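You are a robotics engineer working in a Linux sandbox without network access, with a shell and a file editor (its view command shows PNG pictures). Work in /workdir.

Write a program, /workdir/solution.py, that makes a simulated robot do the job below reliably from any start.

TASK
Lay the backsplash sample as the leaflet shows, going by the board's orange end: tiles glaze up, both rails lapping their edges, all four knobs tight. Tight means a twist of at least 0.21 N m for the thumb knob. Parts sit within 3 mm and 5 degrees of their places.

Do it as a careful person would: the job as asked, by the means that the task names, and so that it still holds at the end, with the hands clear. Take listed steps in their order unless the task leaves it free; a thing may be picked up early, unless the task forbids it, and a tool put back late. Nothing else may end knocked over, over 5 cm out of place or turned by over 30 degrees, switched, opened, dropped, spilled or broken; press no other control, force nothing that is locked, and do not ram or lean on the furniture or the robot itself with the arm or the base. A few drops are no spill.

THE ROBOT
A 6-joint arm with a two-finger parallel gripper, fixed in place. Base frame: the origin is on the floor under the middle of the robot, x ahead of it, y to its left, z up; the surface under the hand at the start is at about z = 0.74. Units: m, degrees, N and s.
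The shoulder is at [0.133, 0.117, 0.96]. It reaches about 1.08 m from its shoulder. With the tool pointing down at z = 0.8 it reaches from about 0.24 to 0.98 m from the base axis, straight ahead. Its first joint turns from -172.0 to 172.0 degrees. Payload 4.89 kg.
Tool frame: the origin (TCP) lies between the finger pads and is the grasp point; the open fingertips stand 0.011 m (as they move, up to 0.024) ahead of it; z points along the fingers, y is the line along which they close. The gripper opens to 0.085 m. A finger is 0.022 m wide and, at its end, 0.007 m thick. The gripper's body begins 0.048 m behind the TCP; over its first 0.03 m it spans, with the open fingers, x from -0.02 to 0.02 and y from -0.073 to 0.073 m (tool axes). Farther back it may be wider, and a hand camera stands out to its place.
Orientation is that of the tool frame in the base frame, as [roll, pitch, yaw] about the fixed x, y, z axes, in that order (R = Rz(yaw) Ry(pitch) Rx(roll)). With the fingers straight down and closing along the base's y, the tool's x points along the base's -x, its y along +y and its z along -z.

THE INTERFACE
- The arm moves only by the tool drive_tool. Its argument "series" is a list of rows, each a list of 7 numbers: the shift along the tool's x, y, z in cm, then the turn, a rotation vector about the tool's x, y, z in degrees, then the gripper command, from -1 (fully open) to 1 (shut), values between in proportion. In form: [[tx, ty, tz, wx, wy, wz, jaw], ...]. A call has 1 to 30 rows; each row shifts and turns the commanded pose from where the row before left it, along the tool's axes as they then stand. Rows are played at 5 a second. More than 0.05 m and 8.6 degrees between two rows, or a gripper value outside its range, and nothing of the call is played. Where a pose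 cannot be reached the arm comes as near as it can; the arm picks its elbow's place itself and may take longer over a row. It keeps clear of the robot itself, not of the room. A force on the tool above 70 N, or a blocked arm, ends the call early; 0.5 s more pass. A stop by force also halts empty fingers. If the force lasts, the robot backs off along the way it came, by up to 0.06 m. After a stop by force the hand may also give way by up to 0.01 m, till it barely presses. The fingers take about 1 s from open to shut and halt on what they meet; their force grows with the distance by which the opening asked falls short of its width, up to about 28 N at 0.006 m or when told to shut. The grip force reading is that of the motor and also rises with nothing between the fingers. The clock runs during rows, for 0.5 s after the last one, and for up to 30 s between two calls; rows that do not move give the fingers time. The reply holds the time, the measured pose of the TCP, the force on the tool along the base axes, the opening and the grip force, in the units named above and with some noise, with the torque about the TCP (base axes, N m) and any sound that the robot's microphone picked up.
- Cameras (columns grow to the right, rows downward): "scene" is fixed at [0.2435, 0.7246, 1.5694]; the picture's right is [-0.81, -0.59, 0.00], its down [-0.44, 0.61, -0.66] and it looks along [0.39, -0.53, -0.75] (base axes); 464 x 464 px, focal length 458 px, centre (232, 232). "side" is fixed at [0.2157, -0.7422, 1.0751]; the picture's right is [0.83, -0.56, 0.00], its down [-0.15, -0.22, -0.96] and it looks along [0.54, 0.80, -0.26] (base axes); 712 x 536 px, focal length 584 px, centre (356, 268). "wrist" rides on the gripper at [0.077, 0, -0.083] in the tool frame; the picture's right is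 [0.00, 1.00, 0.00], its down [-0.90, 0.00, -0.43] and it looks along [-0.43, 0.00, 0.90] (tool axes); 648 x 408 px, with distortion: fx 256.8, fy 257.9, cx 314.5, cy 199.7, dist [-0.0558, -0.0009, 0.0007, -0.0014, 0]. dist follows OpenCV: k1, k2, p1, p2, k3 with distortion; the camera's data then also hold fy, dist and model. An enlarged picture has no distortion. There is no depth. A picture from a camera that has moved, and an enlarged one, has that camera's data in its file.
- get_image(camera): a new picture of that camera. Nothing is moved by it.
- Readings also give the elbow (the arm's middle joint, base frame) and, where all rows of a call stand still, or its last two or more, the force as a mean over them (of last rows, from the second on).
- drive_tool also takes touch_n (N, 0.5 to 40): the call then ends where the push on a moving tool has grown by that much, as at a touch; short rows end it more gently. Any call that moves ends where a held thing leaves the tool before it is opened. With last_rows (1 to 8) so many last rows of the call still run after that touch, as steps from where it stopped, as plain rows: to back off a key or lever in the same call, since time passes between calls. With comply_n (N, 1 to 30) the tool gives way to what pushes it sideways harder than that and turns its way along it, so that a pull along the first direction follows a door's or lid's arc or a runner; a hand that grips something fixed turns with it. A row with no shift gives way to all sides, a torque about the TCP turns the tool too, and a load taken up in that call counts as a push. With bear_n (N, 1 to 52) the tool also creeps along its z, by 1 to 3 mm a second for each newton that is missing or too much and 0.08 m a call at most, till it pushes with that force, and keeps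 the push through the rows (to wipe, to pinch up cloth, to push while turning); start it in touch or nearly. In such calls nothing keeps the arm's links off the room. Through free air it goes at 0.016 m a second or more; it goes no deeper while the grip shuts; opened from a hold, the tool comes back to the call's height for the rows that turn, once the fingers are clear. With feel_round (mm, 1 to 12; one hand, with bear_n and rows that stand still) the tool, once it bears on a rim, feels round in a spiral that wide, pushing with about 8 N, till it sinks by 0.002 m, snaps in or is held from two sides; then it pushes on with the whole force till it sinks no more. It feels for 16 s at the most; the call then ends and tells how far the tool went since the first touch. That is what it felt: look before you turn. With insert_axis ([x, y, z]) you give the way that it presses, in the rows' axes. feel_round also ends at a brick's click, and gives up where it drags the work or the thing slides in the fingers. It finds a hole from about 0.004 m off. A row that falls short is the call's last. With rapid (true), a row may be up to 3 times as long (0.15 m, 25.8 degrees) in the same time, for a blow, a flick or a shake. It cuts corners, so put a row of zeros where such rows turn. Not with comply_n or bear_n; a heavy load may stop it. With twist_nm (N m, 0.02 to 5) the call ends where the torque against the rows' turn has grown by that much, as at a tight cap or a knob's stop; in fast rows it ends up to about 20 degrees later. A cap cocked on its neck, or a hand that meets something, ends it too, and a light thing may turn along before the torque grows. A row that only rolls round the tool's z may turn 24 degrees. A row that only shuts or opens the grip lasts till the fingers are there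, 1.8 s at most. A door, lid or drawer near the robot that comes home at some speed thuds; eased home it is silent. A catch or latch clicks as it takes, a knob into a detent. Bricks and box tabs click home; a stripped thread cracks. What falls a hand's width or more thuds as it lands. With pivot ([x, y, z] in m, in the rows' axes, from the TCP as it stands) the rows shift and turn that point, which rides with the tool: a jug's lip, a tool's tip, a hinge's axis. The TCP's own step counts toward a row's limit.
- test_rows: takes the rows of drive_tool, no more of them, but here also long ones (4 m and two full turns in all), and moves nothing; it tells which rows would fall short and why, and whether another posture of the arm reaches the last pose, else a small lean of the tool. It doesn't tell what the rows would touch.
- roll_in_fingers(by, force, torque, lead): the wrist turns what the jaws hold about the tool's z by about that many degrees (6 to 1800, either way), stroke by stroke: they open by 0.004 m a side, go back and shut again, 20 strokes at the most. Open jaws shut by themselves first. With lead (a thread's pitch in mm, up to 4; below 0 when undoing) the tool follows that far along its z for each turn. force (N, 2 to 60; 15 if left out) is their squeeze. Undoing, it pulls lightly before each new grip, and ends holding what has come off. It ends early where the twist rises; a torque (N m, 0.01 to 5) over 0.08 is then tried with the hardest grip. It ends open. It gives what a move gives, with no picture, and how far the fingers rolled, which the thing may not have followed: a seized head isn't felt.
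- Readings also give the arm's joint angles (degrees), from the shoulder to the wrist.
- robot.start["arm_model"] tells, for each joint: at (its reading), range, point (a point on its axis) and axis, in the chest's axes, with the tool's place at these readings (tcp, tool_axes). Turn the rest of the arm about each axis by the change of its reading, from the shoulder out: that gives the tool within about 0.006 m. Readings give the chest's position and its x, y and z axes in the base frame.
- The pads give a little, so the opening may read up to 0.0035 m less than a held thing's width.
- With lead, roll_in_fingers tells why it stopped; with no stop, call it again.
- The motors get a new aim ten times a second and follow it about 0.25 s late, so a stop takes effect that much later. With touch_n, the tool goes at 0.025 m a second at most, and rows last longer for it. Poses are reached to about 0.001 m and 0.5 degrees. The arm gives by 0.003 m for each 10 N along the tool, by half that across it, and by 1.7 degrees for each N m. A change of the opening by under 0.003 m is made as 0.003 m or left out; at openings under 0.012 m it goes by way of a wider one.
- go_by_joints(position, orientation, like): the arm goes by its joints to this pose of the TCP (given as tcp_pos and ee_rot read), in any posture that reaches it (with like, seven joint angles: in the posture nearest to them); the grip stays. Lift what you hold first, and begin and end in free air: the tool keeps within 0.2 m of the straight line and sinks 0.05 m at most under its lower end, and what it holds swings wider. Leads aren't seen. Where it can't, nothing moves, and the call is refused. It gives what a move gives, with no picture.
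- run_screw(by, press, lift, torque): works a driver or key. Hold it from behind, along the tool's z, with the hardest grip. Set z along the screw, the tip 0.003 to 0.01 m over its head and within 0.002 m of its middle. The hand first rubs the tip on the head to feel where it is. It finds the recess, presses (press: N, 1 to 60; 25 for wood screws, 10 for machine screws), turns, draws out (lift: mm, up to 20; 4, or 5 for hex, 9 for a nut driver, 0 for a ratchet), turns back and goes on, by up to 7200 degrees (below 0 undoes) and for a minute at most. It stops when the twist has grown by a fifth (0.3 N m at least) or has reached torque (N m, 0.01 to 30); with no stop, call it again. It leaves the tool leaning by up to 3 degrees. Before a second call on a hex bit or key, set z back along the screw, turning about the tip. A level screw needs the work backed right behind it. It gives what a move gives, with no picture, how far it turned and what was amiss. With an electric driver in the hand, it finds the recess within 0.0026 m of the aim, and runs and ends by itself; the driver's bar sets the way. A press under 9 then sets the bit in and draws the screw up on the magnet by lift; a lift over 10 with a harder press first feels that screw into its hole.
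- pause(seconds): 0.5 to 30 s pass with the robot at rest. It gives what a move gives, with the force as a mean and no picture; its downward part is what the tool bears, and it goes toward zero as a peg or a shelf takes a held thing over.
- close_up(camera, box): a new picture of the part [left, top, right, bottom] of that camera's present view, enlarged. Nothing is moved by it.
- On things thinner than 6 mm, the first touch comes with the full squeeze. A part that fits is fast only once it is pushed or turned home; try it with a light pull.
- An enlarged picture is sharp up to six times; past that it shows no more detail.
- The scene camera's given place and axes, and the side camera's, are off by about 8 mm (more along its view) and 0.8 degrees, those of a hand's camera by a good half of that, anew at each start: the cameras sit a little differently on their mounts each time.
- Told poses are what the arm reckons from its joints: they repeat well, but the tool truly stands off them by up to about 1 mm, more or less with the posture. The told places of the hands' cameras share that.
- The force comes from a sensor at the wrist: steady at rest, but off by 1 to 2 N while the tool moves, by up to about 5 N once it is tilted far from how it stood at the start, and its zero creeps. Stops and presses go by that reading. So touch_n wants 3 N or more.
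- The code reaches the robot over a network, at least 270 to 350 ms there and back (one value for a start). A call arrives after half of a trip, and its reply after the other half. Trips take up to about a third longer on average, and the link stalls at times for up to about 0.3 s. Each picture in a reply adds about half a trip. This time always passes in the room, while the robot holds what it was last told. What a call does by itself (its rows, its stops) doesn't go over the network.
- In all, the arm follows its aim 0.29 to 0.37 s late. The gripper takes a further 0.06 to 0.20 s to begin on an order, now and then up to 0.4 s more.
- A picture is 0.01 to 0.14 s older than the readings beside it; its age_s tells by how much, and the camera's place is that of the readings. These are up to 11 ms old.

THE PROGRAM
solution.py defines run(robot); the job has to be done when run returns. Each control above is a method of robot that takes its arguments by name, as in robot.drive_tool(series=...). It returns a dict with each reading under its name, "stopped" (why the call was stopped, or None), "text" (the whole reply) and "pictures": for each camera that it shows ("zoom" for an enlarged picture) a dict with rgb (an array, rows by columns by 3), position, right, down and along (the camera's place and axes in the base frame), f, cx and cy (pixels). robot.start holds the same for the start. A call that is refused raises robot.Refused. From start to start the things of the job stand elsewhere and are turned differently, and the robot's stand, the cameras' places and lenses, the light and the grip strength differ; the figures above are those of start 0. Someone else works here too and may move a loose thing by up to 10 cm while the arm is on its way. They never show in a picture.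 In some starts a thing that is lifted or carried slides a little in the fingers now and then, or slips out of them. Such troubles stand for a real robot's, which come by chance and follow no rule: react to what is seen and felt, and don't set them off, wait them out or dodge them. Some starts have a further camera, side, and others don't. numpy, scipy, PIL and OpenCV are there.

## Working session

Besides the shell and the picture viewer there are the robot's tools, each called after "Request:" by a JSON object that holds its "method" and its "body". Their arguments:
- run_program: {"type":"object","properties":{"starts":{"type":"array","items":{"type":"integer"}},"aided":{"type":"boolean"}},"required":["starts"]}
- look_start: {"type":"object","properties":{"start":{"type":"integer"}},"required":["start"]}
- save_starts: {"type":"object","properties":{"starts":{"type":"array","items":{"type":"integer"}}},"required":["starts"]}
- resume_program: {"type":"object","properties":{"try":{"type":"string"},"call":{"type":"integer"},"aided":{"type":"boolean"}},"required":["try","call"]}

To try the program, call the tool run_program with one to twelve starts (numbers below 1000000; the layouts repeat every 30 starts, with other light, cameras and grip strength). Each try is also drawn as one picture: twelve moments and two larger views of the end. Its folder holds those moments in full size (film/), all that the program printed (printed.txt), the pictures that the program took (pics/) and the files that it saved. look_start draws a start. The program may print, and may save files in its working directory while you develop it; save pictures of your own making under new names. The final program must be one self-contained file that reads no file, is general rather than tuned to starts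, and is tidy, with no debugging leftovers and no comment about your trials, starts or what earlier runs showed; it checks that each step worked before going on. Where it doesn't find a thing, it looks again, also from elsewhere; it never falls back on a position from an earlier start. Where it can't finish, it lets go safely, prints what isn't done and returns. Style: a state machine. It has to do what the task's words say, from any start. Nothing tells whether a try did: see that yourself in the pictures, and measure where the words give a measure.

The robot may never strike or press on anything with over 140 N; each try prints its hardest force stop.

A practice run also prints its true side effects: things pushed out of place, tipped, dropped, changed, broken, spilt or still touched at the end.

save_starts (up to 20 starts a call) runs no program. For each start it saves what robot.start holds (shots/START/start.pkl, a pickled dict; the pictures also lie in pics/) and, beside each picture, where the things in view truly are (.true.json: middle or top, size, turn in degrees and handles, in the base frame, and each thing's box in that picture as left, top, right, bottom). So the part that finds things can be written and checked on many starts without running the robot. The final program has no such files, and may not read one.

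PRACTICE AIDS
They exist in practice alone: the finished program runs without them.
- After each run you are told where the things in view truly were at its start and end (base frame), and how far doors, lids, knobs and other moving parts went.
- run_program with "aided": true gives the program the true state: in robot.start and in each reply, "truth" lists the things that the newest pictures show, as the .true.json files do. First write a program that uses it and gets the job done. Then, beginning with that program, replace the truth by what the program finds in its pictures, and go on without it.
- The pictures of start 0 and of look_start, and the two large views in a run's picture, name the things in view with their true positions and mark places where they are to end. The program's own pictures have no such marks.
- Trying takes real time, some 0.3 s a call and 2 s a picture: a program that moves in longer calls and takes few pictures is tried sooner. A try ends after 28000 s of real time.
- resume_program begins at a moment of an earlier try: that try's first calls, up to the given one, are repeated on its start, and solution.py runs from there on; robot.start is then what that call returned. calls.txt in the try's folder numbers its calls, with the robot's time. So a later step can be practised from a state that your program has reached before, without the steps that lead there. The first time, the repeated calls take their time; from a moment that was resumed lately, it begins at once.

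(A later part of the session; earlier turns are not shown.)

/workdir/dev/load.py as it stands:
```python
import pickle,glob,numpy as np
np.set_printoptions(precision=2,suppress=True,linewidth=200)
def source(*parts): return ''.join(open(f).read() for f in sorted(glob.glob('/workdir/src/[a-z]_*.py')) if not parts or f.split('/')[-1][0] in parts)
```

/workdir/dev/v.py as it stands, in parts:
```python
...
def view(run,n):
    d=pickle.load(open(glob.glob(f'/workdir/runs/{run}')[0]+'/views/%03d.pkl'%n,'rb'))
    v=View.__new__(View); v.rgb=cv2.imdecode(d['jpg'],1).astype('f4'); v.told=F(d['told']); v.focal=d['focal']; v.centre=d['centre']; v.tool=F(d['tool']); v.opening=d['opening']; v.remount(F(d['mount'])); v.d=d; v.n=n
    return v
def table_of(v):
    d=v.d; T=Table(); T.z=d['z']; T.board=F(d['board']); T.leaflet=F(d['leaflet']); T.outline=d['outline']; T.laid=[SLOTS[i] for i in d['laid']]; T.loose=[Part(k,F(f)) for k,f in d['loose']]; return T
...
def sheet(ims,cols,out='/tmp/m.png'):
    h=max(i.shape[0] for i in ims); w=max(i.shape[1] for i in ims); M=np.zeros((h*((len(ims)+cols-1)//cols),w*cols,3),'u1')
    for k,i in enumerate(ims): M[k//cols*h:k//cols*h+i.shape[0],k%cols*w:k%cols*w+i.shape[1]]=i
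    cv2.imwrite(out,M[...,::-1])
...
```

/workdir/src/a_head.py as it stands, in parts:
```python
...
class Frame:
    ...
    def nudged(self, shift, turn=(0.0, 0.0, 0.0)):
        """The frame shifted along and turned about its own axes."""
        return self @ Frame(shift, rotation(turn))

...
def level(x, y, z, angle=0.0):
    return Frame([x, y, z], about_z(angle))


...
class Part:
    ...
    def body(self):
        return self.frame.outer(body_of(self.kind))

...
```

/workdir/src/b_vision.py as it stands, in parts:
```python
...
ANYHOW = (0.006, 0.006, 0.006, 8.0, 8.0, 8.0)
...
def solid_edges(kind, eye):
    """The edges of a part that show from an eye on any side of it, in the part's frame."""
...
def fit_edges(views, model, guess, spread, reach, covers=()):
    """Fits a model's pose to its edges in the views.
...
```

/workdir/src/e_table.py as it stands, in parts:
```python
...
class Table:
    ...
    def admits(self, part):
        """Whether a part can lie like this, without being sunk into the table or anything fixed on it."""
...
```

```bash
cd /workdir && cat dev/build.py dev/hook.py 2>/dev/null | head -150; ls dev; cat dev/v.py
```

```text
import sys,re,glob
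sys.path.insert(0,'/workdir/dev')
src=''.join(open(f).read() for f in sorted(glob.glob('/workdir/src/[a-z]_*.py')))
if len(sys.argv)>1:
    job=src[src.index('class Job'):]
    states=sorted(set(re.findall(r'(?:return|else|state =) self\.(\w+)\b(?![.(\[])',job))&set(re.findall(r'def (\w+)\(self\)',job)))
    stop=sys.argv[2] if len(sys.argv)>2 else 'None'
    src+=f'\nSTATES={states}\nSAVE_VIEWS=True\nSTOP_AT={stop}\n'+open('/workdir/dev/hook.py').read()
    if len(sys.argv)>3: src+=open(sys.argv[3]).read()
    print(states)
compile(src,'solution.py','exec'); open('/workdir/solution.py','w').write(src); print(len(src.splitlines()),'lines')


# ======================= DEV HOOK =======================
import pickle, time as _time, traceback, os
_LOG=open('log.txt','w'); _J=[None]; _N=[0]; _KEEP=[]
def _log(*a):
    t=_J[0].arm.reading['time_s'] if _J[0] else 0
    print('%7.1f'%t,*a,file=_LOG,flush=True)
def _r(v,n=1): return np.round(np.asarray(v,float),n).tolist()
def _wrap(owner,name,after):
    f=getattr(owner,name) if not isinstance(owner,dict) else owner[name]
    def g(*a,**k):
        r=f(*a,**k); after(r,*a,**k); return r
    g.__name__=name
    if isinstance(owner,dict): owner[name]=g
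    else: setattr(owner,name,g)
_depth=[0]
def _fit(r,views,kind,guess,spread,reach,covers=()):
    if _depth[0]: return
    d=guess.inverse()@r.frame
    _log('    fit',kind,'v',[v.n for v in views],'sup %.2f'%r.support,'d',_r(d.p*1000,2),_r(rotation_vector(d.R),2),'at',_r(r.frame.p,4),'%.1f'%r.frame.angle)
_wrap(globals(),'fit_part',_fit)
_bf=best_fit
def best_fit(views,part,covers):
    _depth[0]+=1; r=_bf(views,part,covers); _depth[0]-=1; _fit(r,views,'best '+part.kind,part.frame,None,0); return r
_sp=search_pose
def search_pose(views,part,T):
    _depth[0]+=1; r=_sp(views,part,T); z=T.z; _depth[0]-=1; p=Part(part.kind,r.frame)
    _log('    search',part.kind,'v',[v.n for v in views],'sup %.2f'%r.support,'from',_r(part.top.p,3),round(part.top.angle),'to',_r(p.top.p,4),'%.1f'%p.top.angle,'up',_r(p.frame.R[2],2),'low %.1f'%(1000*(p.body[:,2].min()-z))); return r
def _fe(r,views,model,guess,spread,reach,covers=()):
    if model is board_edges: _fit(r,views,'board',guess,spread,reach)
_wrap(globals(),'fit_edges',_fe)
_wrap(globals(),'fit_mount',lambda r,*a:_log('    mount sup %.2f'%r[0].support,_r(r[0].frame.p,4),'%.2f'%r[0].frame.angle,_r(r[1].p*1000),_r(rotation_vector(r[1].R),2)))
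def _look(v,arm,box):
    v.n=_N[0]; _N[0]+=1
    if SAVE_VIEWS:
        os.makedirs('views',exist_ok=True)
        J=_J[0]; T=J.table; fr=lambda f: None if f is None else (f.p,f.R)
        pickle.dump(dict(jpg=cv2.imencode('.png',v.rgb.astype('u1'))[1],told=fr(v.told),focal=v.focal,centre=v.centre,tool=fr(v.tool),opening=v.opening,mount=fr(arm.mount),
            board=fr(T.board),leaflet=fr(T.leaflet),z=T.z,outline=T.outline,laid=[SLOTS.index(s) for s in T.laid],loose=[(p.kind,fr(p.frame)) for p in T.loose],slot=SLOTS.index(J.slot),
            load=None if J.hand.load is None else (J.hand.load.kind,fr(J.hand.load.frame)),state=_S[0]),open('views/%03d.pkl'%v.n,'wb'))
_wrap(Arm,'look',_look)
_wrap(Arm,'feel_down',lambda r,arm,pose,*a:_log('    feel',None if r is None else round(r*1000,2),'xy',_r((arm.tool.p-pose.p)[:2]*1000),'F',arm.reading['contact_force'],'T',arm.reading['wrist_torque']))
def _st(r,arm,pose,points,tol):
    e=arm.tool.outer(points)-pose.outer(points); _log('    settle',_r(e.mean(0)*1000,2),'max %.2f'%(np.linalg.norm(e[:,:2],axis=1).max()*1000))
_wrap(Arm,'settle',_st)
_wrap(Arm,'roll',lambda r,*a,**k:_log('    roll',r.get('fingers rolled'),r['tcp_pos'],r['ee_rot'],r['stopped']))
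_wrap(Hand,'pick',lambda r,h,p,g:_log('    picked',p.kind,_r(g.tool.p*1000),'up',_r(g.attitude[:,2]),'w',h.arm.width,_r(h.load.frame.p*1000)))
_wrap(Hand,'fingertip_pose',lambda r,h,p,s,sh:_log('    tip pose',_r(r.p,3),'yaw %.0f'%r.yaw,'lean',_r(r.lean,0),'shift',_r(sh*1000)) if np.any(sh) else None)
_wrap(Table,'best_plan',lambda r,*a:_log('    plan',r.part.kind,_r(r.part.frame.p,3),'%.3f'%r.cost,_r(r.grasp.tool.p*1000),None if r.shift is None else _r(r.shift*1000,0),[b.kind for b in r.blockers]))
def _mp(r,J): _log('    loose',[(p.kind+('' if p.upright else '!'),_r(p.top.p,3),round(p.top.angle)) for p in J.table.loose],'leaflet',_r(J.table.leaflet.p,3),round(J.table.leaflet.angle),'z',round(J.table.z,4))
_wrap(Job,'map_parts',_mp)
_S=['']
def _state(name):
    f=getattr(Job,name)
    def g(self):
        _S[0]=name; _log(name,SLOTS.index(self.slot),self.slot.kind,'call',_C[0]); t=_time.process_time()
        try:
            r=f(self)
            if STOP_AT and STOP_AT(self): print('dev stop'); return None
            return r
        except Trouble as e:
            _log('TROUBLE',name,e,'w',self.arm.width); raise
        finally:
            t=_time.process_time()-t
            if t>3: _log('    cpu %.1f'%t)
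    g.__name__=name; setattr(Job,name,g)
for _n in [n for n,f in vars(Job).items() if callable(f) and n in STATES]: _state(_n)
_C=[0]
class _Robot:
    def __init__(s,r): s._r=r; s.start=r.start; s.Refused=r.Refused
    def __getattr__(s,n):
        f=getattr(s._r,n)
        def g(**k):
            _C[0]+=1; r=f(**k)
            if r.get('stopped') and 'as was asked' not in r['stopped']: _log('    STOP',r['stopped'],r.get('contact_force'),r.get('tcp_pos'))
            for key in r:
                if 'out of reach' in key: _log('    SHORT',r[key],r.get('tcp_pos'),r.get('ee_rot'))
            if r.get('sound') or 'thud' in r['text'] or 'crack' in r['text']: _log('    SOUND',[l for l in r['text'].split('\n') if 'sound' in l or 'thud' in l or 'crack' in l])
            return r
        return g
def run(robot):
    _J[0]=J=Job(_Robot(robot))
    try: J.run()
    except Exception:
        _log(traceback.format_exc()); print(traceback.format_exc()[-600:])
    _log('END laid',len(J.table.laid),'tight',len(J.tight),'board',_r(J.table.board.p,4) if J.table.board is not None else None)
build.py
ed.py
geo.py
hook.py
load.py
mini.py
mont.py
p1_arm.py
plot.py
sim.py
t1.py
t10.py
t11.py
t12.py
t13.py
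t14.py
t15.py
t16.py
t17.py
t18.py
t19.py
t2.py
t20.py
t21.py
t3.py
t4.py
t5.py
t6.py
t7.py
t8.py
t9.py
truth.py
v.py
x_drop.py
x_flip.py
import sys; sys.path.insert(0,'/workdir/dev')
from load import *
import re
exec(source())
def F(x): return None if x is None else Frame(*x)
def view(run,n):
    d=pickle.load(open(glob.glob(f'/workdir/runs/{run}')[0]+'/views/%03d.pkl'%n,'rb'))
    v=View.__new__(View); v.rgb=cv2.imdecode(d['jpg'],1).astype('f4'); v.told=F(d['told']); v.focal=d['focal']; v.centre=d['centre']; v.tool=F(d['tool']); v.opening=d['opening']; v.remount(F(d['mount'])); v.d=d; v.n=n
    return v
def table_of(v):
    d=v.d; T=Table(); T.z=d['z']; T.board=F(d['board']); T.leaflet=F(d['leaflet']); T.outline=d['outline']; T.laid=[SLOTS[i] for i in d['laid']]; T.loose=[Part(k,F(f)) for k,f in d['loose']]; return T
def logged(run):
    out=[]
    for l in open(glob.glob(f'/workdir/runs/{run}')[0]+'/log.txt'):
        m=re.search(r'fit (best )?(\w+) v (\[.*?\]) sup (\S+) .* at (\[.*?\]) (\S+)',l)
        if m: out.append((m[2],eval(m[3]),float(m[4]),level(*eval(m[5]),float(m[6])),bool(m[1])))
    return out
def draw(v,f,kind,sc=1.,covers=(),crop=None):
    e=board_edges(f.inner(v.eye.p)) if kind=='board' else part_edges(kind,f.inner(v.eye.p))
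    im=cv2.resize(v.rgb.astype('u1'),None,fx=sc,fy=sc,interpolation=cv2.INTER_CUBIC)
    P,A,O,_,W,_S=measure_edges(v,v.clear_mask(covers),f,e,.0012)
    if len(P):
      for p,o,w in zip(v.project(P),O,W): cv2.circle(im,tuple(np.round((p+.5)*sc-.5).astype(int)),1,(255,255,0) if w>.1 and abs(o)<.0006 else (255,0,0),-1)
    if crop:
        c=(v.project(f.p)*sc).astype(int); x0=int(np.clip(c[0]-crop[0]//2,0,im.shape[1]-crop[0])); y0=int(np.clip(c[1]-crop[1]//2,0,im.shape[0]-crop[1])); im=im[y0:y0+crop[1],x0:x0+crop[0]].copy()
    cv2.putText(im,f'{v.n} {kind}',(4,14),0,.5,(0,255,255),1)
    return im
def sheet(ims,cols,out='/tmp/m.png'):
    h=max(i.shape[0] for i in ims); w=max(i.shape[1] for i in ims); M=np.zeros((h*((len(ims)+cols-1)//cols),w*cols,3),'u1')
    for k,i in enumerate(ims): M[k//cols*h:k//cols*h+i.shape[0],k%cols*w:k%cols*w+i.shape[1]]=i
    cv2.imwrite(out,M[...,::-1])
if __name__=='__main__':
    # v.py cols scale cropw croph run:n[:kind] ...
    cols,sc,cw,ch=int(sys.argv[1]),float(sys.argv[2]),int(sys.argv[3]),int(sys.argv[4]); ims=[]
    for a in sys.argv[5:]:
        run,ns,*k=a.split(':')
        for n in map(int,ns.split(',')):
            v=view(run,n); c=[x for x in logged(run) if n in x[1] and (not k or x[0]==k[0])]
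            ims.append(draw(v,c[0][3],c[0][0],sc,crop=(cw,ch) if cw else None) if c else cv2.resize(v.rgb.astype('u1'),None,fx=sc,fy=sc))
    sheet(ims,cols)
```

```bash
cd /workdir && grep -n "TROUBLE\|SHORT\|STOP" runs/019_start132/log.txt | head -12 | cut -c1-330; awk 'NR>0' runs/019_start132/log.txt | grep -n "make_plan\|plan " | tail -5 | cut -c1-300
```

```text
194:  521.4 TROUBLE align the green part has slid in the fingers w 0.05
334:  958.5 TROUBLE align the white part has slid in the fingers w 0.05
360: 1063.9 TROUBLE align the white part has slid in the fingers w 0.05
460: 1377.1     STOP stopped in row 20: the held thing left the tool; the commanded pose is now the measured one [-0.5, -0.4, -0.7] [0.9342, -0.0411, 0.8289]
461: 1382.0 TROUBLE align stopped in row 20: the held thing left the tool; the commanded pose is now the measured one w 0.0
480: 1459.7     SHORT row 29 (row 29: joint 3 at its end (1 is at the shoulder); short by 0.022 m and 0.0 degrees) [0.9028, -0.0074, 0.8314] [-163.4, 0.1, 92.3]
481: 1473.9 TROUBLE pick out of reach, approached as far as the arm can w 0.0853
500: 1551.1     SHORT row 28 (row 28: joint 3 at its end (1 is at the shoulder); short by 0.017 m and 0.0 degrees) [0.9073, -0.0077, 0.8357] [-164.6, -1.5, 93.1]
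501: 1565.8 TROUBLE pick out of reach, approached as far as the arm can w 0.0853
520: 1642.1     SHORT row 28 (row 28: joint 3 at its end (1 is at the shoulder); short by 0.02 m and 0.0 degrees) [0.9049, -0.0075, 0.8341] [-164.0, -1.1, 93.1]
521: 1657.0 TROUBLE pick out of reach, approached as far as the arm can w 0.0853
540: 1731.1     SHORT row 29 (row 29: joint 3 at its end (1 is at the shoulder); short by 0.021 m and 0.0 degrees) [0.9041, -0.0076, 0.8341] [-163.9, -0.6, 92.9]
717: 2591.9 make_plan 11 rail call 1029
718: 2591.9     plan rail [0.92, -0.008, 0.796] 0.004 [0.0, 0.0, 16.8] None []
732: 2653.7 make_plan 11 rail call 1051
737: 2691.1 make_plan 11 rail call 1059
738: 2691.1     plan rail [0.921, -0.008, 0.794] 0.004 [0.0, 0.0, 16.8] None []
```

```bash
cd /workdir && sed -n 450,482p runs/019_start132/log.txt | cut -c1-260; python dev/v.py 2 0.9 0 0 '019_start132:154,155,156,157'
```

```text
 1364.7     fit best rail v [141, 142] sup 1.00 d [0.19, 0.2, -0.0] [-0.0, 0.0, 0.04] at [0.782, -0.25, 0.7571] -3.8
 1364.7     fit knob v [141, 142] sup 1.00 d [-0.19, 0.34, -0.0] [-0.0, 0.0, -0.0] at [0.6618, -0.1697, 0.7571] -0.0
 1364.7 choose 11 rail call 632
 1364.7 make_plan 11 rail call 632
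 1364.7     plan rail [0.782, -0.25, 0.757] 0.021 [-40.0, 0.0, 16.8] None []
 1364.7 pick 11 rail call 632
 1370.1     fit rail v [143] sup 1.00 d [-0.09, 0.22, 0.0] [0.0, 0.0, 0.1] at [0.7819, -0.2498, 0.7571] -3.7
 1373.0     settle [0.1, -0.09, 0.55] max 0.20
 1377.1     picked rail [-40.0, 0.0, 16.8] up [0.0, 0.0, 1.0] w 0.0344 [-40.0, 0.0, 16.9]
 1377.1 align 11 rail call 638
 1377.1     STOP stopped in row 20: the held thing left the tool; the commanded pose is now the measured one [-0.5, -0.4, -0.7] [0.9342, -0.0411, 0.8289]
 1382.0 TROUBLE align stopped in row 20: the held thing left the tool; the commanded pose is now the measured one w 0.0
 1382.0 recover 11 rail call 639
 1384.0 survey 11 rail call 640
 1417.9 find_board 11 rail call 657
 1417.9 measure_board 11 rail call 657
 1428.8     fit board v [152, 153] sup 0.69 d [-1.24, 1.13, 0.0] [0.0, 0.0, -0.32] at [0.8418, -0.0058, 0.7601] -87.3
 1428.8     fit board v [152, 153] sup 0.74 d [-0.07, 0.0, 0.0] [0.0, 0.0, -0.0] at [0.8418, -0.0057, 0.7601] -87.3
 1428.8 map_parts 11 rail call 661
 1428.8     loose [('rail', [0.808, 0.256, 0.757], -177), ('knob', [0.656, 0.092, 0.757], 0), ('knob', [0.662, -0.17, 0.757], 0), ('knob', [0.682, 0.17, 0.757], 0), ('knob', [0.614, -0.08, 0.757], 0), ('rail', [0.908, -0.008, 0.805], 93)] leaflet [1.044, -0.1,
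 1428.8     cpu 15.1
 1428.8 choose 11 rail call 661
 1428.8 make_plan 11 rail call 661
 1428.8 inspect 11 rail call 661
 1459.7     search rail v [154, 155, 156, 157] sup 0.80 from [0.908, -0.008, 0.805] 93 to [0.9205, -0.008, 0.7951] -87.4 up [-0.0, -0.29, 0.96] low 33.7
 1459.7     cpu 6.8
 1459.7 choose 11 rail call 669
 1459.7 make_plan 11 rail call 669
 1459.7     plan rail [0.92, -0.008, 0.795] 0.004 [0.0, 0.0, 16.8] None []
 1459.7 pick 11 rail call 669
 1459.7     SHORT row 29 (row 29: joint 3 at its end (1 is at the shoulder); short by 0.022 m and 0.0 degrees) [0.9028, -0.0074, 0.8314] [-163.4, 0.1, 92.3]
 1473.9 TROUBLE pick out of reach, approached as far as the arm can w 0.0853
 1473.9 recover 11 rail call 670
```

View /tmp/m.png

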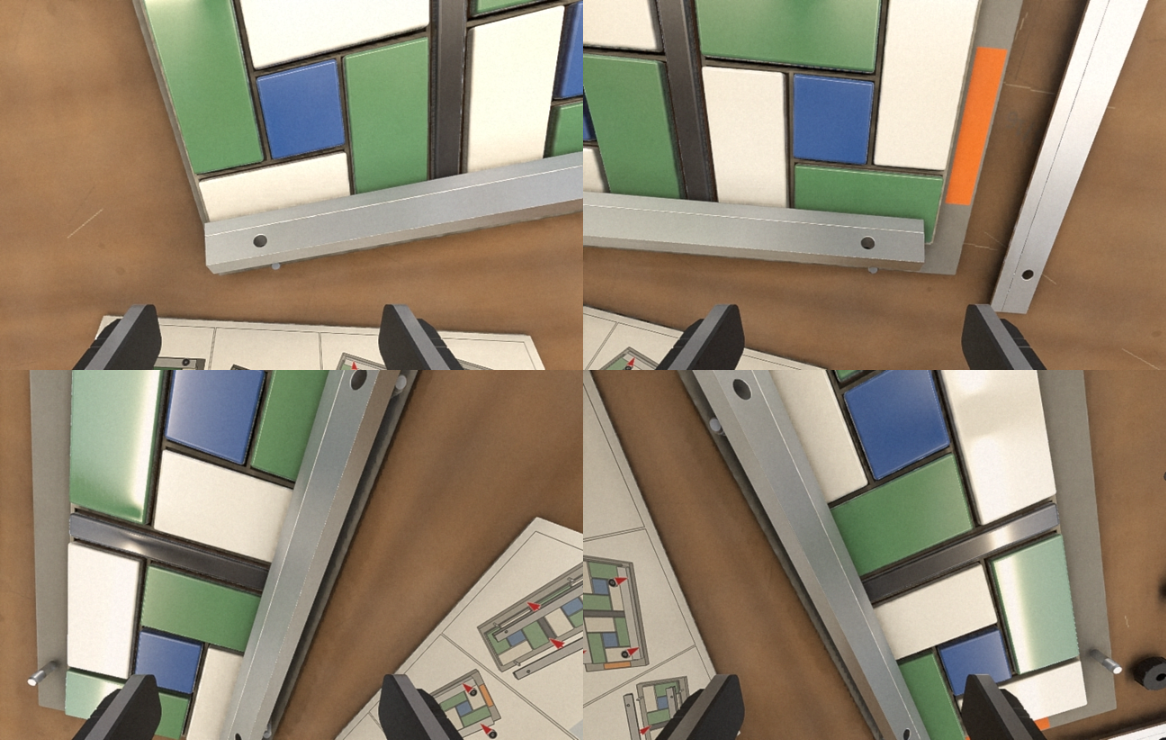

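```bash
cd /workdir && ls runs/019_start132/ | head -20; ls runs/019_start132/film | head -20; grep -rl "rail" runs/019_start132/*.txt runs/019_start132/*.json 2>/dev/null; cat dev/t15.py; grep "search rail" runs/019_start132/log.txt | cut -c1-200
```

```text
calls.txt
film
film.png
log.txt
pics
printed.txt
solution.py
views
00_0s.png
01_67s.png
02_150s.png
03_235s.png
04_369s.png
05_710s.png
06_880s.png
07_1208s.png
08_1489s.png
09_1840s.png
10_2516s.png
11_2715s.png
runs/019_start132/log.txt
runs/019_start132/printed.txt
# search_pose on saved views: run:views:kind:x,y,angle
import sys,time; sys.path.insert(0,'/workdir/dev')
from v import *
import v as V
def drawS(v,f,kind,r=170):
    e=solid_edges(kind,f.inner(v.eye.p)); im=cv2.resize(v.rgb.astype('u1'),None,fx=2,fy=2,interpolation=cv2.INTER_CUBIC)
    P,A,O,_,W,S=measure_edges(v,v.clear_mask(),f,e,.0012)
    for p,o,w,s in zip(v.project(P),O,W,S): cv2.circle(im,tuple(np.round((p+.5)*2-.5).astype(int)),1,(255,255,0) if w>.1 and abs(o)<.0006*s else (255,0,0),-1)
    q=v.project(f.outer(body_of(kind)))*2; q=np.clip(q,0,im.shape[1::-1]); c=((q.min(0)+q.max(0))/2).astype(int); r=int(np.ptp(q,axis=0).max()/2+30)
    im=np.pad(im,((r,r),(r,r),(0,0)))[c[1]:c[1]+2*r,c[0]:c[0]+2*r]
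    return cv2.resize(im,(400,400),interpolation=cv2.INTER_AREA)
if __name__=='__main__':
  ims=[]
  for a in sys.argv[1:]:
    run,ns,kind,g=a.split(':'); vs=[view(run,n) for n in eval(ns+',')]; x,y,an=eval(g); z=vs[0].d['z']
    t=time.time(); f=search_pose(vs,Part(kind,level(x,y,z+SIZE[kind][2],an)),table_of(vs[0])); p=Part(kind,f.frame)
    print(a,'%.2f'%f.support,'colour %.2f'%right_way_up(vs,kind,f.frame),'mid',p.body.mean(0).round(4)*1000,'up',f.frame.R[2],'ang %.1f'%p.top.angle,'low %.1f'%(1000*(p.body[:,2].min()-z)),'%.1fs'%(time.time()-t))
    ims+=[drawS(v,f.frame,kind) for v in (vs*4)[:4]]
  sheet(ims,4)
 1459.7     search rail v [154, 155, 156, 157] sup 0.80 from [0.908, -0.008, 0.805] 93 to [0.9205, -0.008, 0.7951] -87.4 up [-0.0, -0.29, 0.96] low 33.7
 1551.1     search rail v [168, 169, 170, 171] sup 0.80 from [0.908, -0.012, 0.805] 92 to [0.9197, -0.008, 0.7972] -87.0 up [-0.02, -0.27, 0.96] low 32.5
 1642.1     search rail v [182, 183, 184, 185] sup 0.67 from [0.908, -0.012, 0.805] 93 to [0.92, -0.008, 0.7965] -87.1 up [-0.01, -0.28, 0.96] low 32.9
 1731.1     search rail v [196, 197, 198, 199] sup 0.81 from [0.916, -0.008, 0.791] 93 to [0.9203, -0.0081, 0.7956] -87.2 up [-0.01, -0.28, 0.96] low 32.2
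 1825.5     search rail v [210, 211, 212, 213] sup 0.79 from [0.908, -0.008, 0.805] 93 to [0.9207, -0.0079, 0.7945] -87.4 up [0.0, -0.28, 0.96] low 33.2
 1919.1     search rail v [224, 225, 226, 227] sup 0.80 from [0.908, -0.012, 0.805] 93 to [0.9201, -0.0082, 0.7964] -87.1 up [-0.02, -0.27, 0.96] low 32.3
 2018.2     search rail v [238, 239, 240, 241] sup 0.80 from [0.916, -0.008, 0.791] 93 to [0.9202, -0.0082, 0.7963] -87.2 up [-0.02, -0.29, 0.96] low 32.3
 2111.5     search rail v [252, 253, 254, 255] sup 0.77 from [0.908, -0.008, 0.805] 94 to [0.9207, -0.0081, 0.7948] -87.5 up [0.0, -0.29, 0.96] low 33.0
 2204.3     search rail v [266, 267, 268, 269] sup 0.76 from [0.908, -0.012, 0.805] 93 to [0.9199, -0.0083, 0.7968] -87.0 up [-0.02, -0.27, 0.96] low 32.5
 2305.7     search rail v [280, 281, 282, 283] sup 0.75 from [0.916, -0.008, 0.791] 93 to [0.9203, -0.008, 0.7959] -87.2 up [-0.01, -0.29, 0.96] low 33.1
 2401.5     search rail v [294, 295, 296, 297] sup 0.80 from [0.908, -0.008, 0.805] 93 to [0.9206, -0.008, 0.7948] -87.4 up [-0.0, -0.27, 0.96] low 33.2
 2500.4     search rail v [308, 309, 310, 311] sup 0.77 from [0.908, -0.012, 0.805] 93 to [0.9207, -0.0082, 0.7944] -87.4 up [-0.0, -0.28, 0.96] low 32.9
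 2591.9     search rail v [322, 323, 324, 325] sup 0.77 from [0.916, -0.008, 0.791] 93 to [0.9202, -0.0082, 0.7956] -87.2 up [-0.01, -0.28, 0.96] low 32.7
 2691.1     search rail v [336, 337, 338, 339] sup 0.79 from [0.908, -0.008, 0.805] 93 to [0.9207, -0.0082, 0.7942] -87.4 up [-0.0, -0.27, 0.96] low 32.9
```

```bash
cd /workdir && cat > /tmp/c1.py <<'E'
import sys; sys.path.insert(0,'/workdir/dev')
from v import *
import t15
vs=[view('019_start132',n) for n in (154,155,156,157)]
ims=[]
for v,c in zip(vs,((260,270),(330,270),(400,40),(170,40))):
    x0=max(0,c[0]-75); y0=max(0,c[1]-55)
    ims.append(cv2.resize(v.rgb[y0:y0+110,x0:x0+150].astype('u1'),None,fx=4,fy=4,interpolation=cv2.INTER_CUBIC))
sheet(ims,2)
T=table_of(vs[0]); print(T.board.p,T.board.angle,T.z)
for roll in range(0,360,15):
  best=None
  for dx in (-.008,0,.008):
   for dz in (-.008,0,.008):
    for turn in (0,180):
      g=level(.915+dx,-.008,.785+dz,93+turn).nudged([0,0,0],[roll,0,0]).nudged([0,0,.0085])
      f=fit_edges(vs,lambda e:solid_edges('rail',e),g,ANYHOW,.006)
      if best is None or f.support>best.support: best=f
  p=Part('rail',best.frame)
  print(roll,'%.2f'%best.support,p.body.mean(0).round(4),'ang %.1f'%p.frame.angle,p.frame.R[2].round(2),'low %.1f'%(1000*(p.body[:,2].min()-T.z)),T.admits(p))
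E
OMP_NUM_THREADS=1 python /tmp/c1.py
```

```text
[ 0.84 -0.01  0.76] -87.32366696901049 0.740100003060911
0 0.96 [ 0.92 -0.01  0.78] ang 92.8 [ 0.01 -0.72  0.69] low 24.0 False
15 0.86 [ 0.92 -0.01  0.78] ang 92.8 [ 0.01 -0.68  0.73] low 24.2 False
30 0.69 [ 0.92 -0.01  0.79] ang -87.7 [ 0.02 -0.02  1.  ] low 33.8 True
45 0.75 [ 0.93 -0.01  0.79] ang -87.5 [0.   0.77 0.63] low 32.8 True
60 0.76 [ 0.93 -0.01  0.79] ang -87.5 [0.   0.78 0.63] low 33.0 True
75 0.77 [ 0.93 -0.01  0.79] ang -87.5 [0.   0.78 0.62] low 33.2 True
90 0.62 [ 0.92 -0.01  0.79] ang 93.1 [ 0.02  0.99 -0.1 ] low 33.4 True
105 0.63 [ 0.92 -0.01  0.79] ang 93.1 [ 0.02  0.99 -0.11] low 32.6 True
120 0.62 [ 0.92 -0.01  0.79] ang -87.0 [-0.02  0.68 -0.74] low 24.5 True
135 0.67 [ 0.92 -0.01  0.79] ang 92.7 [ 0.01  0.19 -0.98] low 40.2 True
150 0.67 [ 0.92 -0.01  0.79] ang 92.6 [ 0.01  0.17 -0.98] low 41.3 True
165 0.67 [ 0.92 -0.01  0.79] ang 92.7 [ 0.01  0.16 -0.99] low 41.2 True
180 0.77 [ 0.93 -0.01  0.79] ang 93.0 [ 0.02 -0.45 -0.89] low 28.7 False
195 0.80 [ 0.92 -0.01  0.78] ang -87.1 [-0.02 -0.73 -0.69] low 23.6 False
210 0.97 [ 0.92 -0.01  0.78] ang -87.4 [-0.  -0.8 -0.6] low 23.5 False
225 0.95 [ 0.92 -0.01  0.78] ang -87.4 [-0.   -0.81 -0.59] low 23.3 False
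240 0.91 [ 0.92 -0.01  0.78] ang -87.4 [-0.   -0.82 -0.58] low 23.3 False
255 0.88 [ 0.92 -0.01  0.78] ang 92.7 [ 0.   -0.98 -0.21] low 24.3 False
270 0.82 [ 0.92 -0.01  0.78] ang -87.3 [-0.01 -0.88 -0.47] low 22.0 False
285 0.97 [ 0.92 -0.01  0.78] ang 92.8 [ 0.01 -0.76  0.65] low 24.0 False
300 0.97 [ 0.92 -0.01  0.78] ang 92.7 [ 0.01 -0.75  0.66] low 23.9 False
315 0.96 [ 0.92 -0.01  0.78] ang 92.7 [ 0.01 -0.75  0.66] low 23.9 False
330 0.97 [ 0.92 -0.01  0.78] ang 92.7 [ 0.01 -0.74  0.67] low 24.0 False
345 0.96 [ 0.92 -0.01  0.78] ang 92.7 [ 0.01 -0.73  0.68] low 24.0 False
```

View /tmp/m.png

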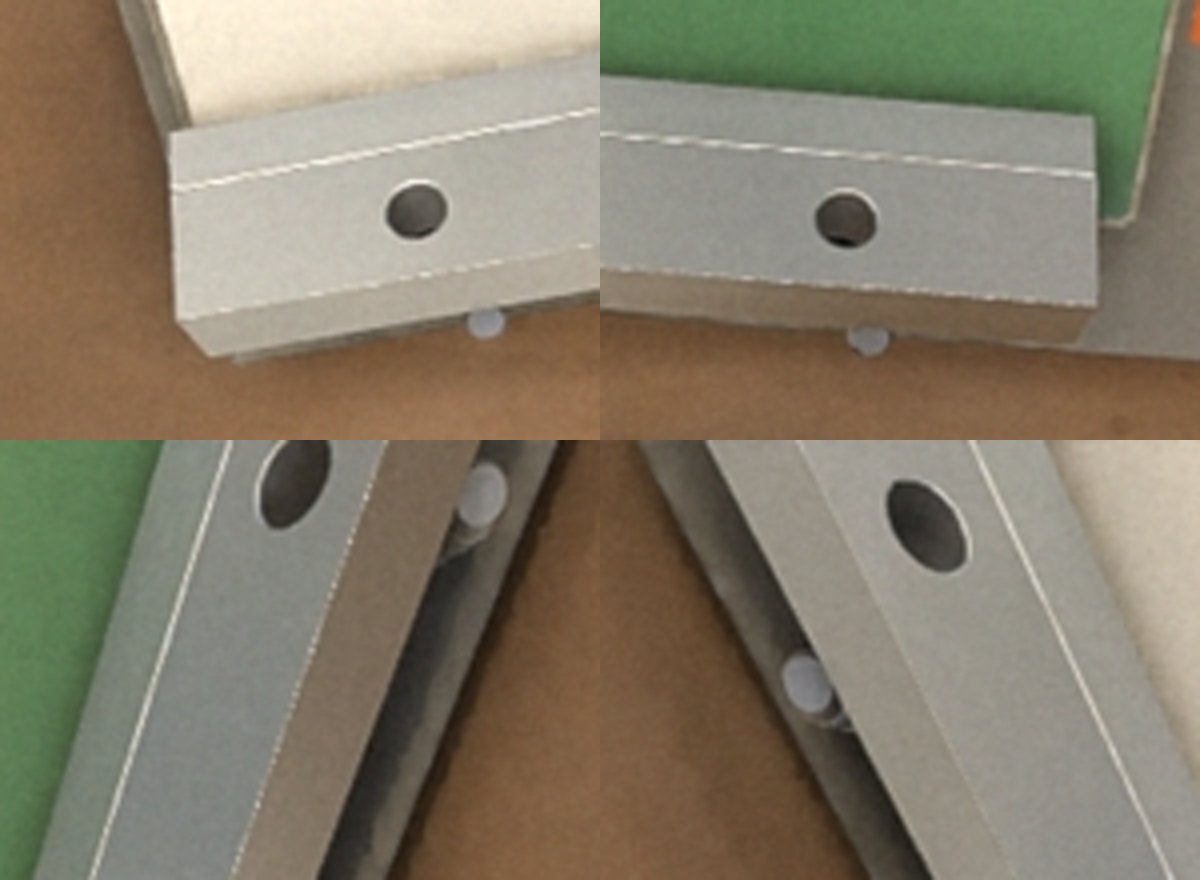

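```bash
cd /workdir && grep -H "picked rail" runs/*/log.txt | grep -v "up \[0.0, 0.0, 1.0\]" | cut -c1-170; echo; grep -H "search rail" runs/*/log.txt | grep -v 019_start132 | cut -c1-200; echo; grep -H "held thing left" runs/01[6-9]*/log.txt | grep TROUBLE | cut -c1-100; cat dev/x_drop.py dev/x_flip.py
```

```text
runs/012_start60/log.txt:  288.0     picked rail Grasp(turn=180, lead=0.0, depth=0.006) w 0.0344 [-0.0, 0.0, 16.6]
runs/012_start60/log.txt:  942.3     picked rail Grasp(turn=0, lead=0.04, depth=0.006) w 0.0344 [-40.0, 0.0, 17.3]
runs/012_start60/log.txt: 1028.0     picked rail Grasp(turn=0, lead=0.04, depth=0.006) w 0.0344 [-40.0, 0.0, 17.1]
runs/012_start60/log.txt: 1118.2     picked rail Grasp(turn=0, lead=0.04, depth=0.006) w 0.0344 [-40.0, 0.0, 16.9]
runs/012_start60/log.txt: 1205.3     picked rail Grasp(turn=0, lead=0.04, depth=0.006) w 0.0344 [-40.0, 0.0, 16.9]
runs/012_start63/log.txt:  790.2     picked rail Grasp(turn=0, lead=0.04, depth=0.006) w 0.0344 [-40.0, 0.0, 16.1]
runs/012_start63/log.txt:  881.9     picked rail Grasp(turn=180, lead=0.04, depth=0.006) w 0.0344 [-40.0, 0.0, 17.5]
runs/012_start63/log.txt:  960.4     picked rail Grasp(turn=0, lead=0.04, depth=0.006) w 0.0344 [-40.0, 0.0, 16.7]
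runs/012_start63/log.txt: 1051.2     picked rail Grasp(turn=0, lead=0.04, depth=0.006) w 0.0344 [-40.0, 0.0, 17.5]
runs/012_start63/log.txt: 1140.3     picked rail Grasp(turn=0, lead=0.04, depth=0.006) w 0.0344 [-40.0, 0.0, 17.0]
runs/012_start65/log.txt: 1039.3     picked rail Grasp(turn=0, lead=0.04, depth=0.006) w 0.0344 [-40.0, 0.0, 16.9]
runs/012_start65/log.txt: 1116.9     picked rail Grasp(turn=180, lead=0.04, depth=0.006) w 0.0344 [-40.0, 0.0, 17.5]
runs/012_start65/log.txt: 1215.7     picked rail Grasp(turn=0, lead=0.04, depth=0.006) w 0.0344 [-40.0, 0.0, 17.1]
runs/012_start65/log.txt: 1301.5     picked rail Grasp(turn=0, lead=0.04, depth=0.006) w 0.0344 [-40.0, 0.0, 17.3]
runs/012_start65/log.txt: 1390.2     picked rail Grasp(turn=0, lead=0.04, depth=0.006) w 0.0344 [-40.0, 0.0, 17.1]
runs/012_start82/log.txt: 1164.1     picked rail Grasp(turn=180, lead=0.04, depth=0.006) w 0.0344 [-40.0, 0.0, 16.6]
runs/012_start82/log.txt: 1278.0     picked rail Grasp(turn=0, lead=0.04, depth=0.006) w 0.0344 [-40.0, 0.0, 16.5]
runs/012_start82/log.txt: 1368.0     picked rail Grasp(turn=0, lead=0.04, depth=0.006) w 0.0344 [-40.0, 0.0, 17.2]
runs/013_start61/log.txt:  156.7     picked rail Grasp(turn=0, lead=0.0, depth=0.006) w 0.0343 [-0.0, 0.0, 16.7]
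runs/013_start61/log.txt:  276.0     picked rail Grasp(turn=0, lead=0.0, depth=0.006) w 0.0343 [-0.0, 0.0, 17.1]
runs/013_start61/log.txt: 1058.2     picked rail Grasp(turn=0, lead=0.04, depth=0.006) w 0.0343 [-40.0, 0.0, 17.3]
runs/013_start61/log.txt: 1143.6     picked rail Grasp(turn=0, lead=0.04, depth=0.006) w 0.0343 [-40.0, 0.0, 17.0]
runs/013_start61/log.txt: 1242.3     picked rail Grasp(turn=0, lead=0.04, depth=0.006) w 0.0343 [-40.0, 0.0, 16.9]
runs/013_start61/log.txt: 1335.3     picked rail Grasp(turn=0, lead=0.04, depth=0.006) w 0.0343 [-40.0, 0.0, 16.9]
runs/013_start66/log.txt:  297.1     picked rail Grasp(turn=0, lead=0.0, depth=0.006) w 0.0343 [-0.0, 0.0, 17.0]
runs/013_start66/log.txt:  374.1     picked rail Grasp(turn=0, lead=0.0, depth=0.006) w 0.0343 [-0.0, 0.0, 16.5]
runs/013_start66/log.txt:  457.7     picked rail Grasp(turn=0, lead=0.0, depth=0.006) w 0.0343 [-0.0, 0.0, 17.3]
runs/013_start66/log.txt:  535.5     picked rail Grasp(turn=0, lead=0.0, depth=0.006) w 0.0343 [-0.0, 0.0, 16.9]
runs/013_start66/log.txt:  614.2     picked rail Grasp(turn=0, lead=0.0, depth=0.006) w 0.0343 [-0.0, 0.0, 17.2]
runs/013_start66/log.txt:  690.8     picked rail Grasp(turn=0, lead=0.0, depth=0.006) w 0.0343 [-0.0, 0.0, 17.1]
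runs/013_start69/log.txt:  345.5     picked rail Grasp(turn=180, lead=0.0, depth=0.006) w 0.0344 [-0.0, 0.0, 17.0]
runs/013_start69/log.txt: 1274.1     picked rail Grasp(turn=0, lead=0.04, depth=0.006) w 0.0344 [-40.0, 0.0, 16.1]
runs/013_start69/log.txt: 1350.2     picked rail Grasp(turn=0, lead=0.04, depth=0.006) w 0.0344 [-40.0, 0.0, 16.8]
runs/013_start72/log.txt: 1107.5     picked rail Grasp(turn=0, lead=0.04, depth=0.006) w 0.0346 [-40.0, 0.0, 17.4]
runs/013_start72/log.txt: 1199.1     picked rail Grasp(turn=180, lead=0.04, depth=0.006) w 0.0346 [-40.0, 0.0, 16.9]
runs/013_start79/log.txt:  378.6     picked rail Grasp(turn=180, lead=0.0, depth=0.006) w 0.0343 [-0.0, 0.0, 17.2]
runs/013_start88/log.txt:  897.9     picked rail Grasp(turn=180, lead=0.04, depth=0.006) w 0.0344 [-40.0, 0.0, 16.4]
runs/013_start88/log.txt: 1014.1     picked rail Grasp(turn=0, lead=0.04, depth=0.006) w 0.0344 [-40.0, 0.0, 17.7]
runs/015_start100/log.txt: 1963.1     picked rail Grasp(turn=180, lead=0.04, depth=0.006) w 0.0343 [-40.0, 0.0, 16.8]
runs/015_start100/log.txt: 2041.6     picked rail Grasp(turn=180, lead=0.04, depth=0.006) w 0.0343 [-40.0, 0.0, 17.1]
runs/015_start100/log.txt: 2141.5     picked rail Grasp(turn=0, lead=0.04, depth=0.006) w 0.0343 [-40.0, 0.0, 16.7]
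runs/015_start100/log.txt: 2233.7     picked rail Grasp(turn=0, lead=0.04, depth=0.006) w 0.0343 [-40.0, 0.0, 17.1]
runs/015_start92/log.txt: 2203.0     picked rail Grasp(turn=0, lead=0.04, depth=0.006) w 0.0345 [-40.0, 0.0, 17.0]
runs/015_start92/log.txt: 2299.0     picked rail Grasp(turn=180, lead=0.04, depth=0.006) w 0.0345 [-40.0, 0.0, 16.9]
runs/015_start94/log.txt: 1301.9     picked rail Grasp(turn=0, lead=0.04, depth=0.006) w 0.0344 [-40.0, 0.0, 16.8]
runs/015_start94/log.txt: 1400.1     picked rail Grasp(turn=180, lead=0.04, depth=0.006) w 0.0344 [-40.0, 0.0, 16.7]
runs/016_start38/log.txt:  261.8     picked rail [8.4, 0.0, 13.4] up [1.0, 0.0, 0.0] w 0.0344 [-3.6, 0.0, 15.0]
runs/016_start38/log.txt:  321.9     picked rail [9.1, -5.5, -31.1] up [-0.0, -0.0, -1.0] w 0.0228 [-15.6, -5.5, 28.4]
runs/016_start38/log.txt:  621.3     picked rail [-9.1, -5.5, -31.1] up [-1.0, -0.0, -0.0] w 0.0232 [-15.6, 5.5, 28.9]
runs/017_start113/log.txt: 2415.7     picked rail [-20.0, -5.5, -34.8] up [-0.0, -0.0, -1.0] w 0.0228 [20.0, 5.5, 34.9]
runs/017_start113/log.txt: 2444.9     picked rail [-9.1, -5.5, -31.1] up [-1.0, -0.0, -0.0] w 0.0228 [-15.6, 5.5, 28.7]

runs/017_start104/log.txt: 1808.8     search rail v [229, 230, 231, 232] sup 0.93 from [0.632, -0.26, 0.757] 1 to [0.6296, -0.2592, 0.7566] 1.7 up [-0.0, 0.0, 1.0] low -0.0
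runs/017_start104/log.txt: 1942.1     search rail v [241, 242, 243, 244] sup 0.95 from [0.704, 0.216, 0.757] 176 to [0.7028, 0.2146, 0.7566] 176.0 up [-0.0, 0.0, 1.0] low -0.0
runs/017_start104/log.txt: 1985.0     search rail v [245, 246, 247, 248] sup 0.93 from [0.718, 0.233, 0.757] 176 to [0.7178, 0.2315, 0.7566] 179.0 up [0.0, 0.0, 1.0] low -0.0
runs/017_start104/log.txt: 2093.7     search rail v [260, 261, 262, 263] sup 0.98 from [0.62, 0.044, 0.78] -115 to [0.621, 0.0413, 0.7808] -114.0 up [-0.12, 0.29, 0.95] low -0.3
runs/017_start104/log.txt: 2177.9     search rail v [268, 269, 270, 271] sup 0.95 from [0.684, 0.244, 0.757] 180 to [0.6823, 0.2445, 0.7566] 179.8 up [0.0, 0.0, 1.0] low -0.0
runs/017_start105/log.txt: 1573.5     search rail v [188, 189, 190, 191] sup 0.93 from [0.824, 0.1, 0.791] 69 to [0.8238, 0.1007, 0.7898] 69.9 up [0.0, -0.02, 1.0] low 32.4
runs/017_start105/log.txt: 1651.6     search rail v [196, 197, 198, 199] sup 0.80 from [0.6, 0.256, 0.757] -90 to [0.6, 0.2561, 0.757] -90.2 up [0.0, 0.0, 1.0] low -0.0
runs/017_start105/log.txt: 1785.6     search rail v [208, 209, 210, 211] sup 0.90 from [0.912, -0.032, 0.757] 90 to [0.9116, -0.0324, 0.757] 90.1 up [-0.0, -0.0, 1.0] low 0.0
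runs/017_start105/log.txt: 1903.3     search rail v [223, 224, 225, 226] sup 0.85 from [0.728, 0.124, 0.791] -129 to [0.7295, 0.1256, 0.7893] -128.7 up [0.0, 0.0, 1.0] low 31.5
runs/017_start105/log.txt: 1968.4     search rail v [230, 231, 232, 233] sup 0.81 from [0.6, 0.316, 0.757] -90 to [0.5997, 0.3157, 0.757] -90.0 up [0.0, 0.0, 1.0] low -0.0
runs/017_start106/log.txt: 1182.1     search rail v [140, 141, 142, 143] sup 0.78 from [0.56, 0.118, 0.797] 93 to [0.5612, 0.1154, 0.7687] -89.7 up [0.0, -0.66, -0.75] low 0.4
runs/017_start106/log.txt: 1298.2     search rail v [154, 155, 156, 157] sup 0.72 from [0.568, 0.112, 0.78] 90 to [0.5612, 0.1152, 0.768] -89.7 up [0.0, -0.66, -0.75] low -0.2
runs/017_start106/log.txt: 1414.0     search rail v [168, 169, 170, 171] sup 0.82 from [0.568, 0.076, 0.78] 91 to [0.5612, 0.0745, 0.7689] -89.7 up [0.0, -0.67, -0.74] low 0.6
runs/017_start106/log.txt: 1530.4     search rail v [182, 183, 184, 185] sup 0.76 from [0.568, 0.116, 0.78] 89 to [0.5614, 0.1148, 0.7678] -89.7 up [0.0, -0.66, -0.75] low -0.2
runs/017_start106/log.txt: 1647.2     search rail v [196, 197, 198, 199] sup 0.72 from [0.568, 0.112, 0.78] 90 to [0.5662, 0.1069, 0.7826] 90.3 up [-0.0, -0.29, -0.96] low 19.7
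runs/017_start107/log.txt: 2106.4     search rail v [241, 242, 243, 244] sup 0.91 from [0.784, 0.184, 0.805] 80 to [0.7852, 0.1804, 0.7982] 81.3 up [0.04, 0.14, 0.99] low 31.4
runs/017_start107/log.txt: 2168.9     search rail v [248, 249, 250, 251] sup 0.95 from [0.696, -0.032, 0.757] 0 to [0.6964, -0.0325, 0.7575] -0.4 up [-0.0, 0.0, 1.0] low -0.0
runs/017_start107/log.txt: 2278.3     search rail v [259, 260, 261, 262] sup 0.94 from [0.648, 0.456, 0.757] 180 to [0.6456, 0.4526, 0.7575] 179.9 up [-0.0, 0.0, 1.0] low -0.0
runs/017_start107/log.txt: 2391.4     search rail v [274, 275, 276, 277] sup 0.96 from [0.596, 0.24, 0.78] -111 to [0.5922, 0.24, 0.7811] -110.8 up [-0.11, 0.33, 0.94] low -0.4
runs/017_start107/log.txt: 2455.9     search rail v [281, 282, 283, 284] sup 0.90 from [0.636, 0.46, 0.757] 180 to [0.6357, 0.4598, 0.7575] 179.9 up [-0.0, 0.0, 1.0] low -0.0
runs/017_start113/log.txt: 2145.0     search rail v [275, 276, 277, 278] sup 0.96 from [0.672, -0.176, 0.756] 7 to [0.6691, -0.1738, 0.7559] 7.2 up [-0.0, 0.0, 1.0] low -0.0
runs/017_start113/log.txt: 2269.2     search rail v [287, 288, 289, 290] sup 0.98 from [0.656, 0.296, 0.756] 180 to [0.6542, 0.2943, 0.7559] 179.9 up [0.0, 0.0, 1.0] low -0.0
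runs/017_start113/log.txt: 2389.5     search rail v [305, 306, 307, 308] sup 0.94 from [0.612, 0.288, 0.756] 29 to [0.6137, 0.2854, 0.7559] -150.6 up [0.0, 0.0, -1.0] low -0.0
runs/017_start113/log.txt: 2545.8     search rail v [309, 310, 311, 312] sup 0.95 from [0.624, 0.316, 0.756] 30 to [0.6241, 0.3159, 0.7559] 29.8 up [-0.0, 0.0, 1.0] low -0.0
runs/019_start146/log.txt: 1463.6     search rail v [167, 168, 169, 170] sup 0.92 from [0.812, 0.128, 0.757] -62 to [0.8062, 0.1259, 0.7814] -61.5 up [-0.14, -0.23, 0.96] low -2.7
runs/019_start146/log.txt: 1524.8     search rail v [172, 173, 174, 175] sup 0.99 from [0.816, 0.124, 0.757] -90 to [0.8154, 0.1238, 0.757] -90.1 up [0.0, 0.0, 1.0] low -0.0

runs/017_start105/log.txt:  519.5 TROUBLE align stopped in row 6: the held thing left the tool; the 
runs/017_start105/log.txt:  900.3 TROUBLE park stopped in row 12: the held thing left the tool; the 
runs/017_start106/log.txt:  546.4 TROUBLE survey stopped in row 4: the held thing left the tool; the
runs/017_start107/log.txt: 1183.8 TROUBLE align stopped in row 7: the held thing left the tool; the 
runs/017_start107/log.txt: 1471.1 TROUBLE align stopped in row 6: the held thing left the tool; the 
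runs/017_start110/log.txt:  336.4 TROUBLE align stopped in row 7: the held thing left the tool; the 
runs/017_start110/log.txt:  755.5 TROUBLE align stopped in row 11: the held thing left the tool; the
runs/017_start110/log.txt:  949.6 TROUBLE align stopped in row 5: the held thing left the tool; the 
runs/017_start110/log.txt: 1434.6 TROUBLE park stopped in row 6: the held thing left the tool; the c
runs/017_start110/log.txt: 1831.5 TROUBLE align stopped in row 11: the held thing left the tool; the
runs/017_start110/log.txt: 1920.4 TROUBLE align stopped in row 19: the held thing left the tool; the
runs/019_start123/log.txt:  224.1 TROUBLE align stopped in row 20: the held thing left the tool; the
runs/019_start125/log.txt: 1139.9 TROUBLE align stopped in row 6: the held thing left the tool; the 
runs/019_start125/log.txt: 1291.7 TROUBLE align stopped in row 11: the held thing left the tool; the
runs/019_start132/log.txt: 1382.0 TROUBLE align stopped in row 20: the held thing left the tool; the
runs/019_start142/log.txt:  467.6 TROUBLE align stopped in row 5: the held thing left the tool; the 
runs/019_start146/log.txt:  849.2 TROUBLE align stopped in row 16: the held thing left the tool; the
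runs/019_start146/log.txt: 1379.0 TROUBLE recover stopped in row 3: the held thing left the tool; th

_rng=np.random.default_rng(); _dropped=set(); _follow=Arm.follow
DROP_P=dict(liner=1,blue=.7,green=.5,white=.5,rail=.7,knob=1)
def _f(arm,poses,touch=None,pressing=False):
    J=_J[0]
    if _S[0]=='align' and J.hand.load is not None and touch is None and len(poses)>6 and J.slot not in _dropped:
        _dropped.add(J.slot)
        if _rng.random()<DROP_P[J.slot.kind]:
            k=int(_rng.integers(3,len(poses))); ps=poses[:k+3]
            steps=[a.inverse()@b for a,b in zip([arm.aim,*ps],ps)]+[STILL]*4
            op=float(np.clip(1-2*(arm.width+.012)/WIDE_OPEN,-1,1))
            rows=[[*(100*s.p).tolist(),*rotation_vector(s.R).tolist(),1. if i<k else op] for i,s in enumerate(steps)]
            for i in range(0,len(rows),30): arm.reading=arm.robot.drive_tool(series=rows[i:i+30])
            arm.take_stock(); arm.opening=arm.width
            raise Trouble('DEVDROP %s at %s'%(J.slot.kind,_r(poses[k].p,3)))
    return _follow(arm,poses,touch,pressing)
Arm.follow=_f

# dev only: upset some parts on purpose, then let the job deal with them
def _lean_grasps(part,lying,after):
    lean=45 if SIZE[part.kind][0]>0.1 else 55; face,(_,width,_)=upper_face(part.kind,lying); out=[]
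    for turn in turns_for(part.kind,lying):
        corner=face.nudged(-LEANING_DEPTH*UP,turn*UP)
        tool=(corner@Frame(np.zeros(3),FINGERS_DOWN@rotation([0.,lean,0.]))).nudged([FINGER_HALF_WIDTH,0.,-tip_ahead(width)])
        _,across,ahead=(part.frame@tool).R[2]
        if ahead<-.4 and abs(across)<.05: out.append(Grasp(tool,width,min(WIDE_OPEN,width+WIDE_PLAY),corner.R@rotation([0.,90.,0.]) if after is None else after,0))
    return sorted(out,key=lambda g:askew(grasp_pose(part,g)))
def _flip(J,kind,up):
    T,H=J.table,J.hand
    ok=lambda p,l,a:[g for g in _lean_grasps(p,l,a) if T.has_room(grasp_pose(p,g),g.opening,p)]
    c=[p for p in T.loose if p.kind==kind and p.upright]; c.sort(key=lambda p:not ok(p,UPRIGHT,None))
    p=c[0]; J.plan=Plan(0,p,None,None,[]); J.inspect()
    if not ok(p,UPRIGHT,None):
        pl=T.plan(p,ANY_LEADS[kind],NO_SHIFT)
        if pl.cost>.25: _log('cannot flip',kind); return
        H.pick(p,pl.grasp); H.park([p.body]); p=T.loose[-1]
        if not ok(p,UPRIGHT,None): _log('cannot flip 2',kind); return
    H.pick(p,ok(p,UPRIGHT,None)[0]); H.park(); p=T.loose[-1]
    if up is not None:
        a=attitude_of(np.array(up,float)); g=ok(p,a,a)
        if not g: _log('cannot flip 3',kind); return
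        H.pick(p,g[0]); H.park(); p=T.loose[-1]
    _log('FLIPPED',kind,_r(p.frame.R[2]),_r(p.top.p,4),round(p.top.angle,1)); return p
_choose=Job.choose; _did=[]
def _ch(J):
    if not _did:
        _did.append(1); rng=np.random.default_rng(); D,S,S2=(0,0,-1),(0,1,0),(0,-1,0)
        pick=lambda *a:a[rng.integers(len(a))]
        todo=[('liner',pick(D,S,S2)),('knob',D),('knob',None),('rail',pick(D,S)),('blue',D),(pick('green','white'),pick(D,S))]
        done=[p for p in (_flip(J,*t) for t in todo) if p]
        for p in done:
            if hasattr(J,'upset'): J.upset.add(p.kind)
        if FORGET: J.mapped=False; return J.survey
        J.survey()
        for p in done:
            vs=[J.hand.look_at(p.frame.outer([e,0,0])) for e in ((-.12,.12) if p.kind=='rail' else (0,))]+[J.hand.look_at(p.frame.p,t) for t in (-70,70)]
            _log('VIEWS',p.kind,[v.n for v in vs],_r(p.frame.R[2]),_r(p.top.p,4),round(p.top.angle,1))
    if J.mapped and all(J.table.lies_flat(p) for p in J.table.loose) and len(J.table.loose)+len(J.table.laid)==17: print('all flat'); return None
    return _choose(J)
_ch.__name__='choose'; Job.choose=_ch
FORGET=True
```

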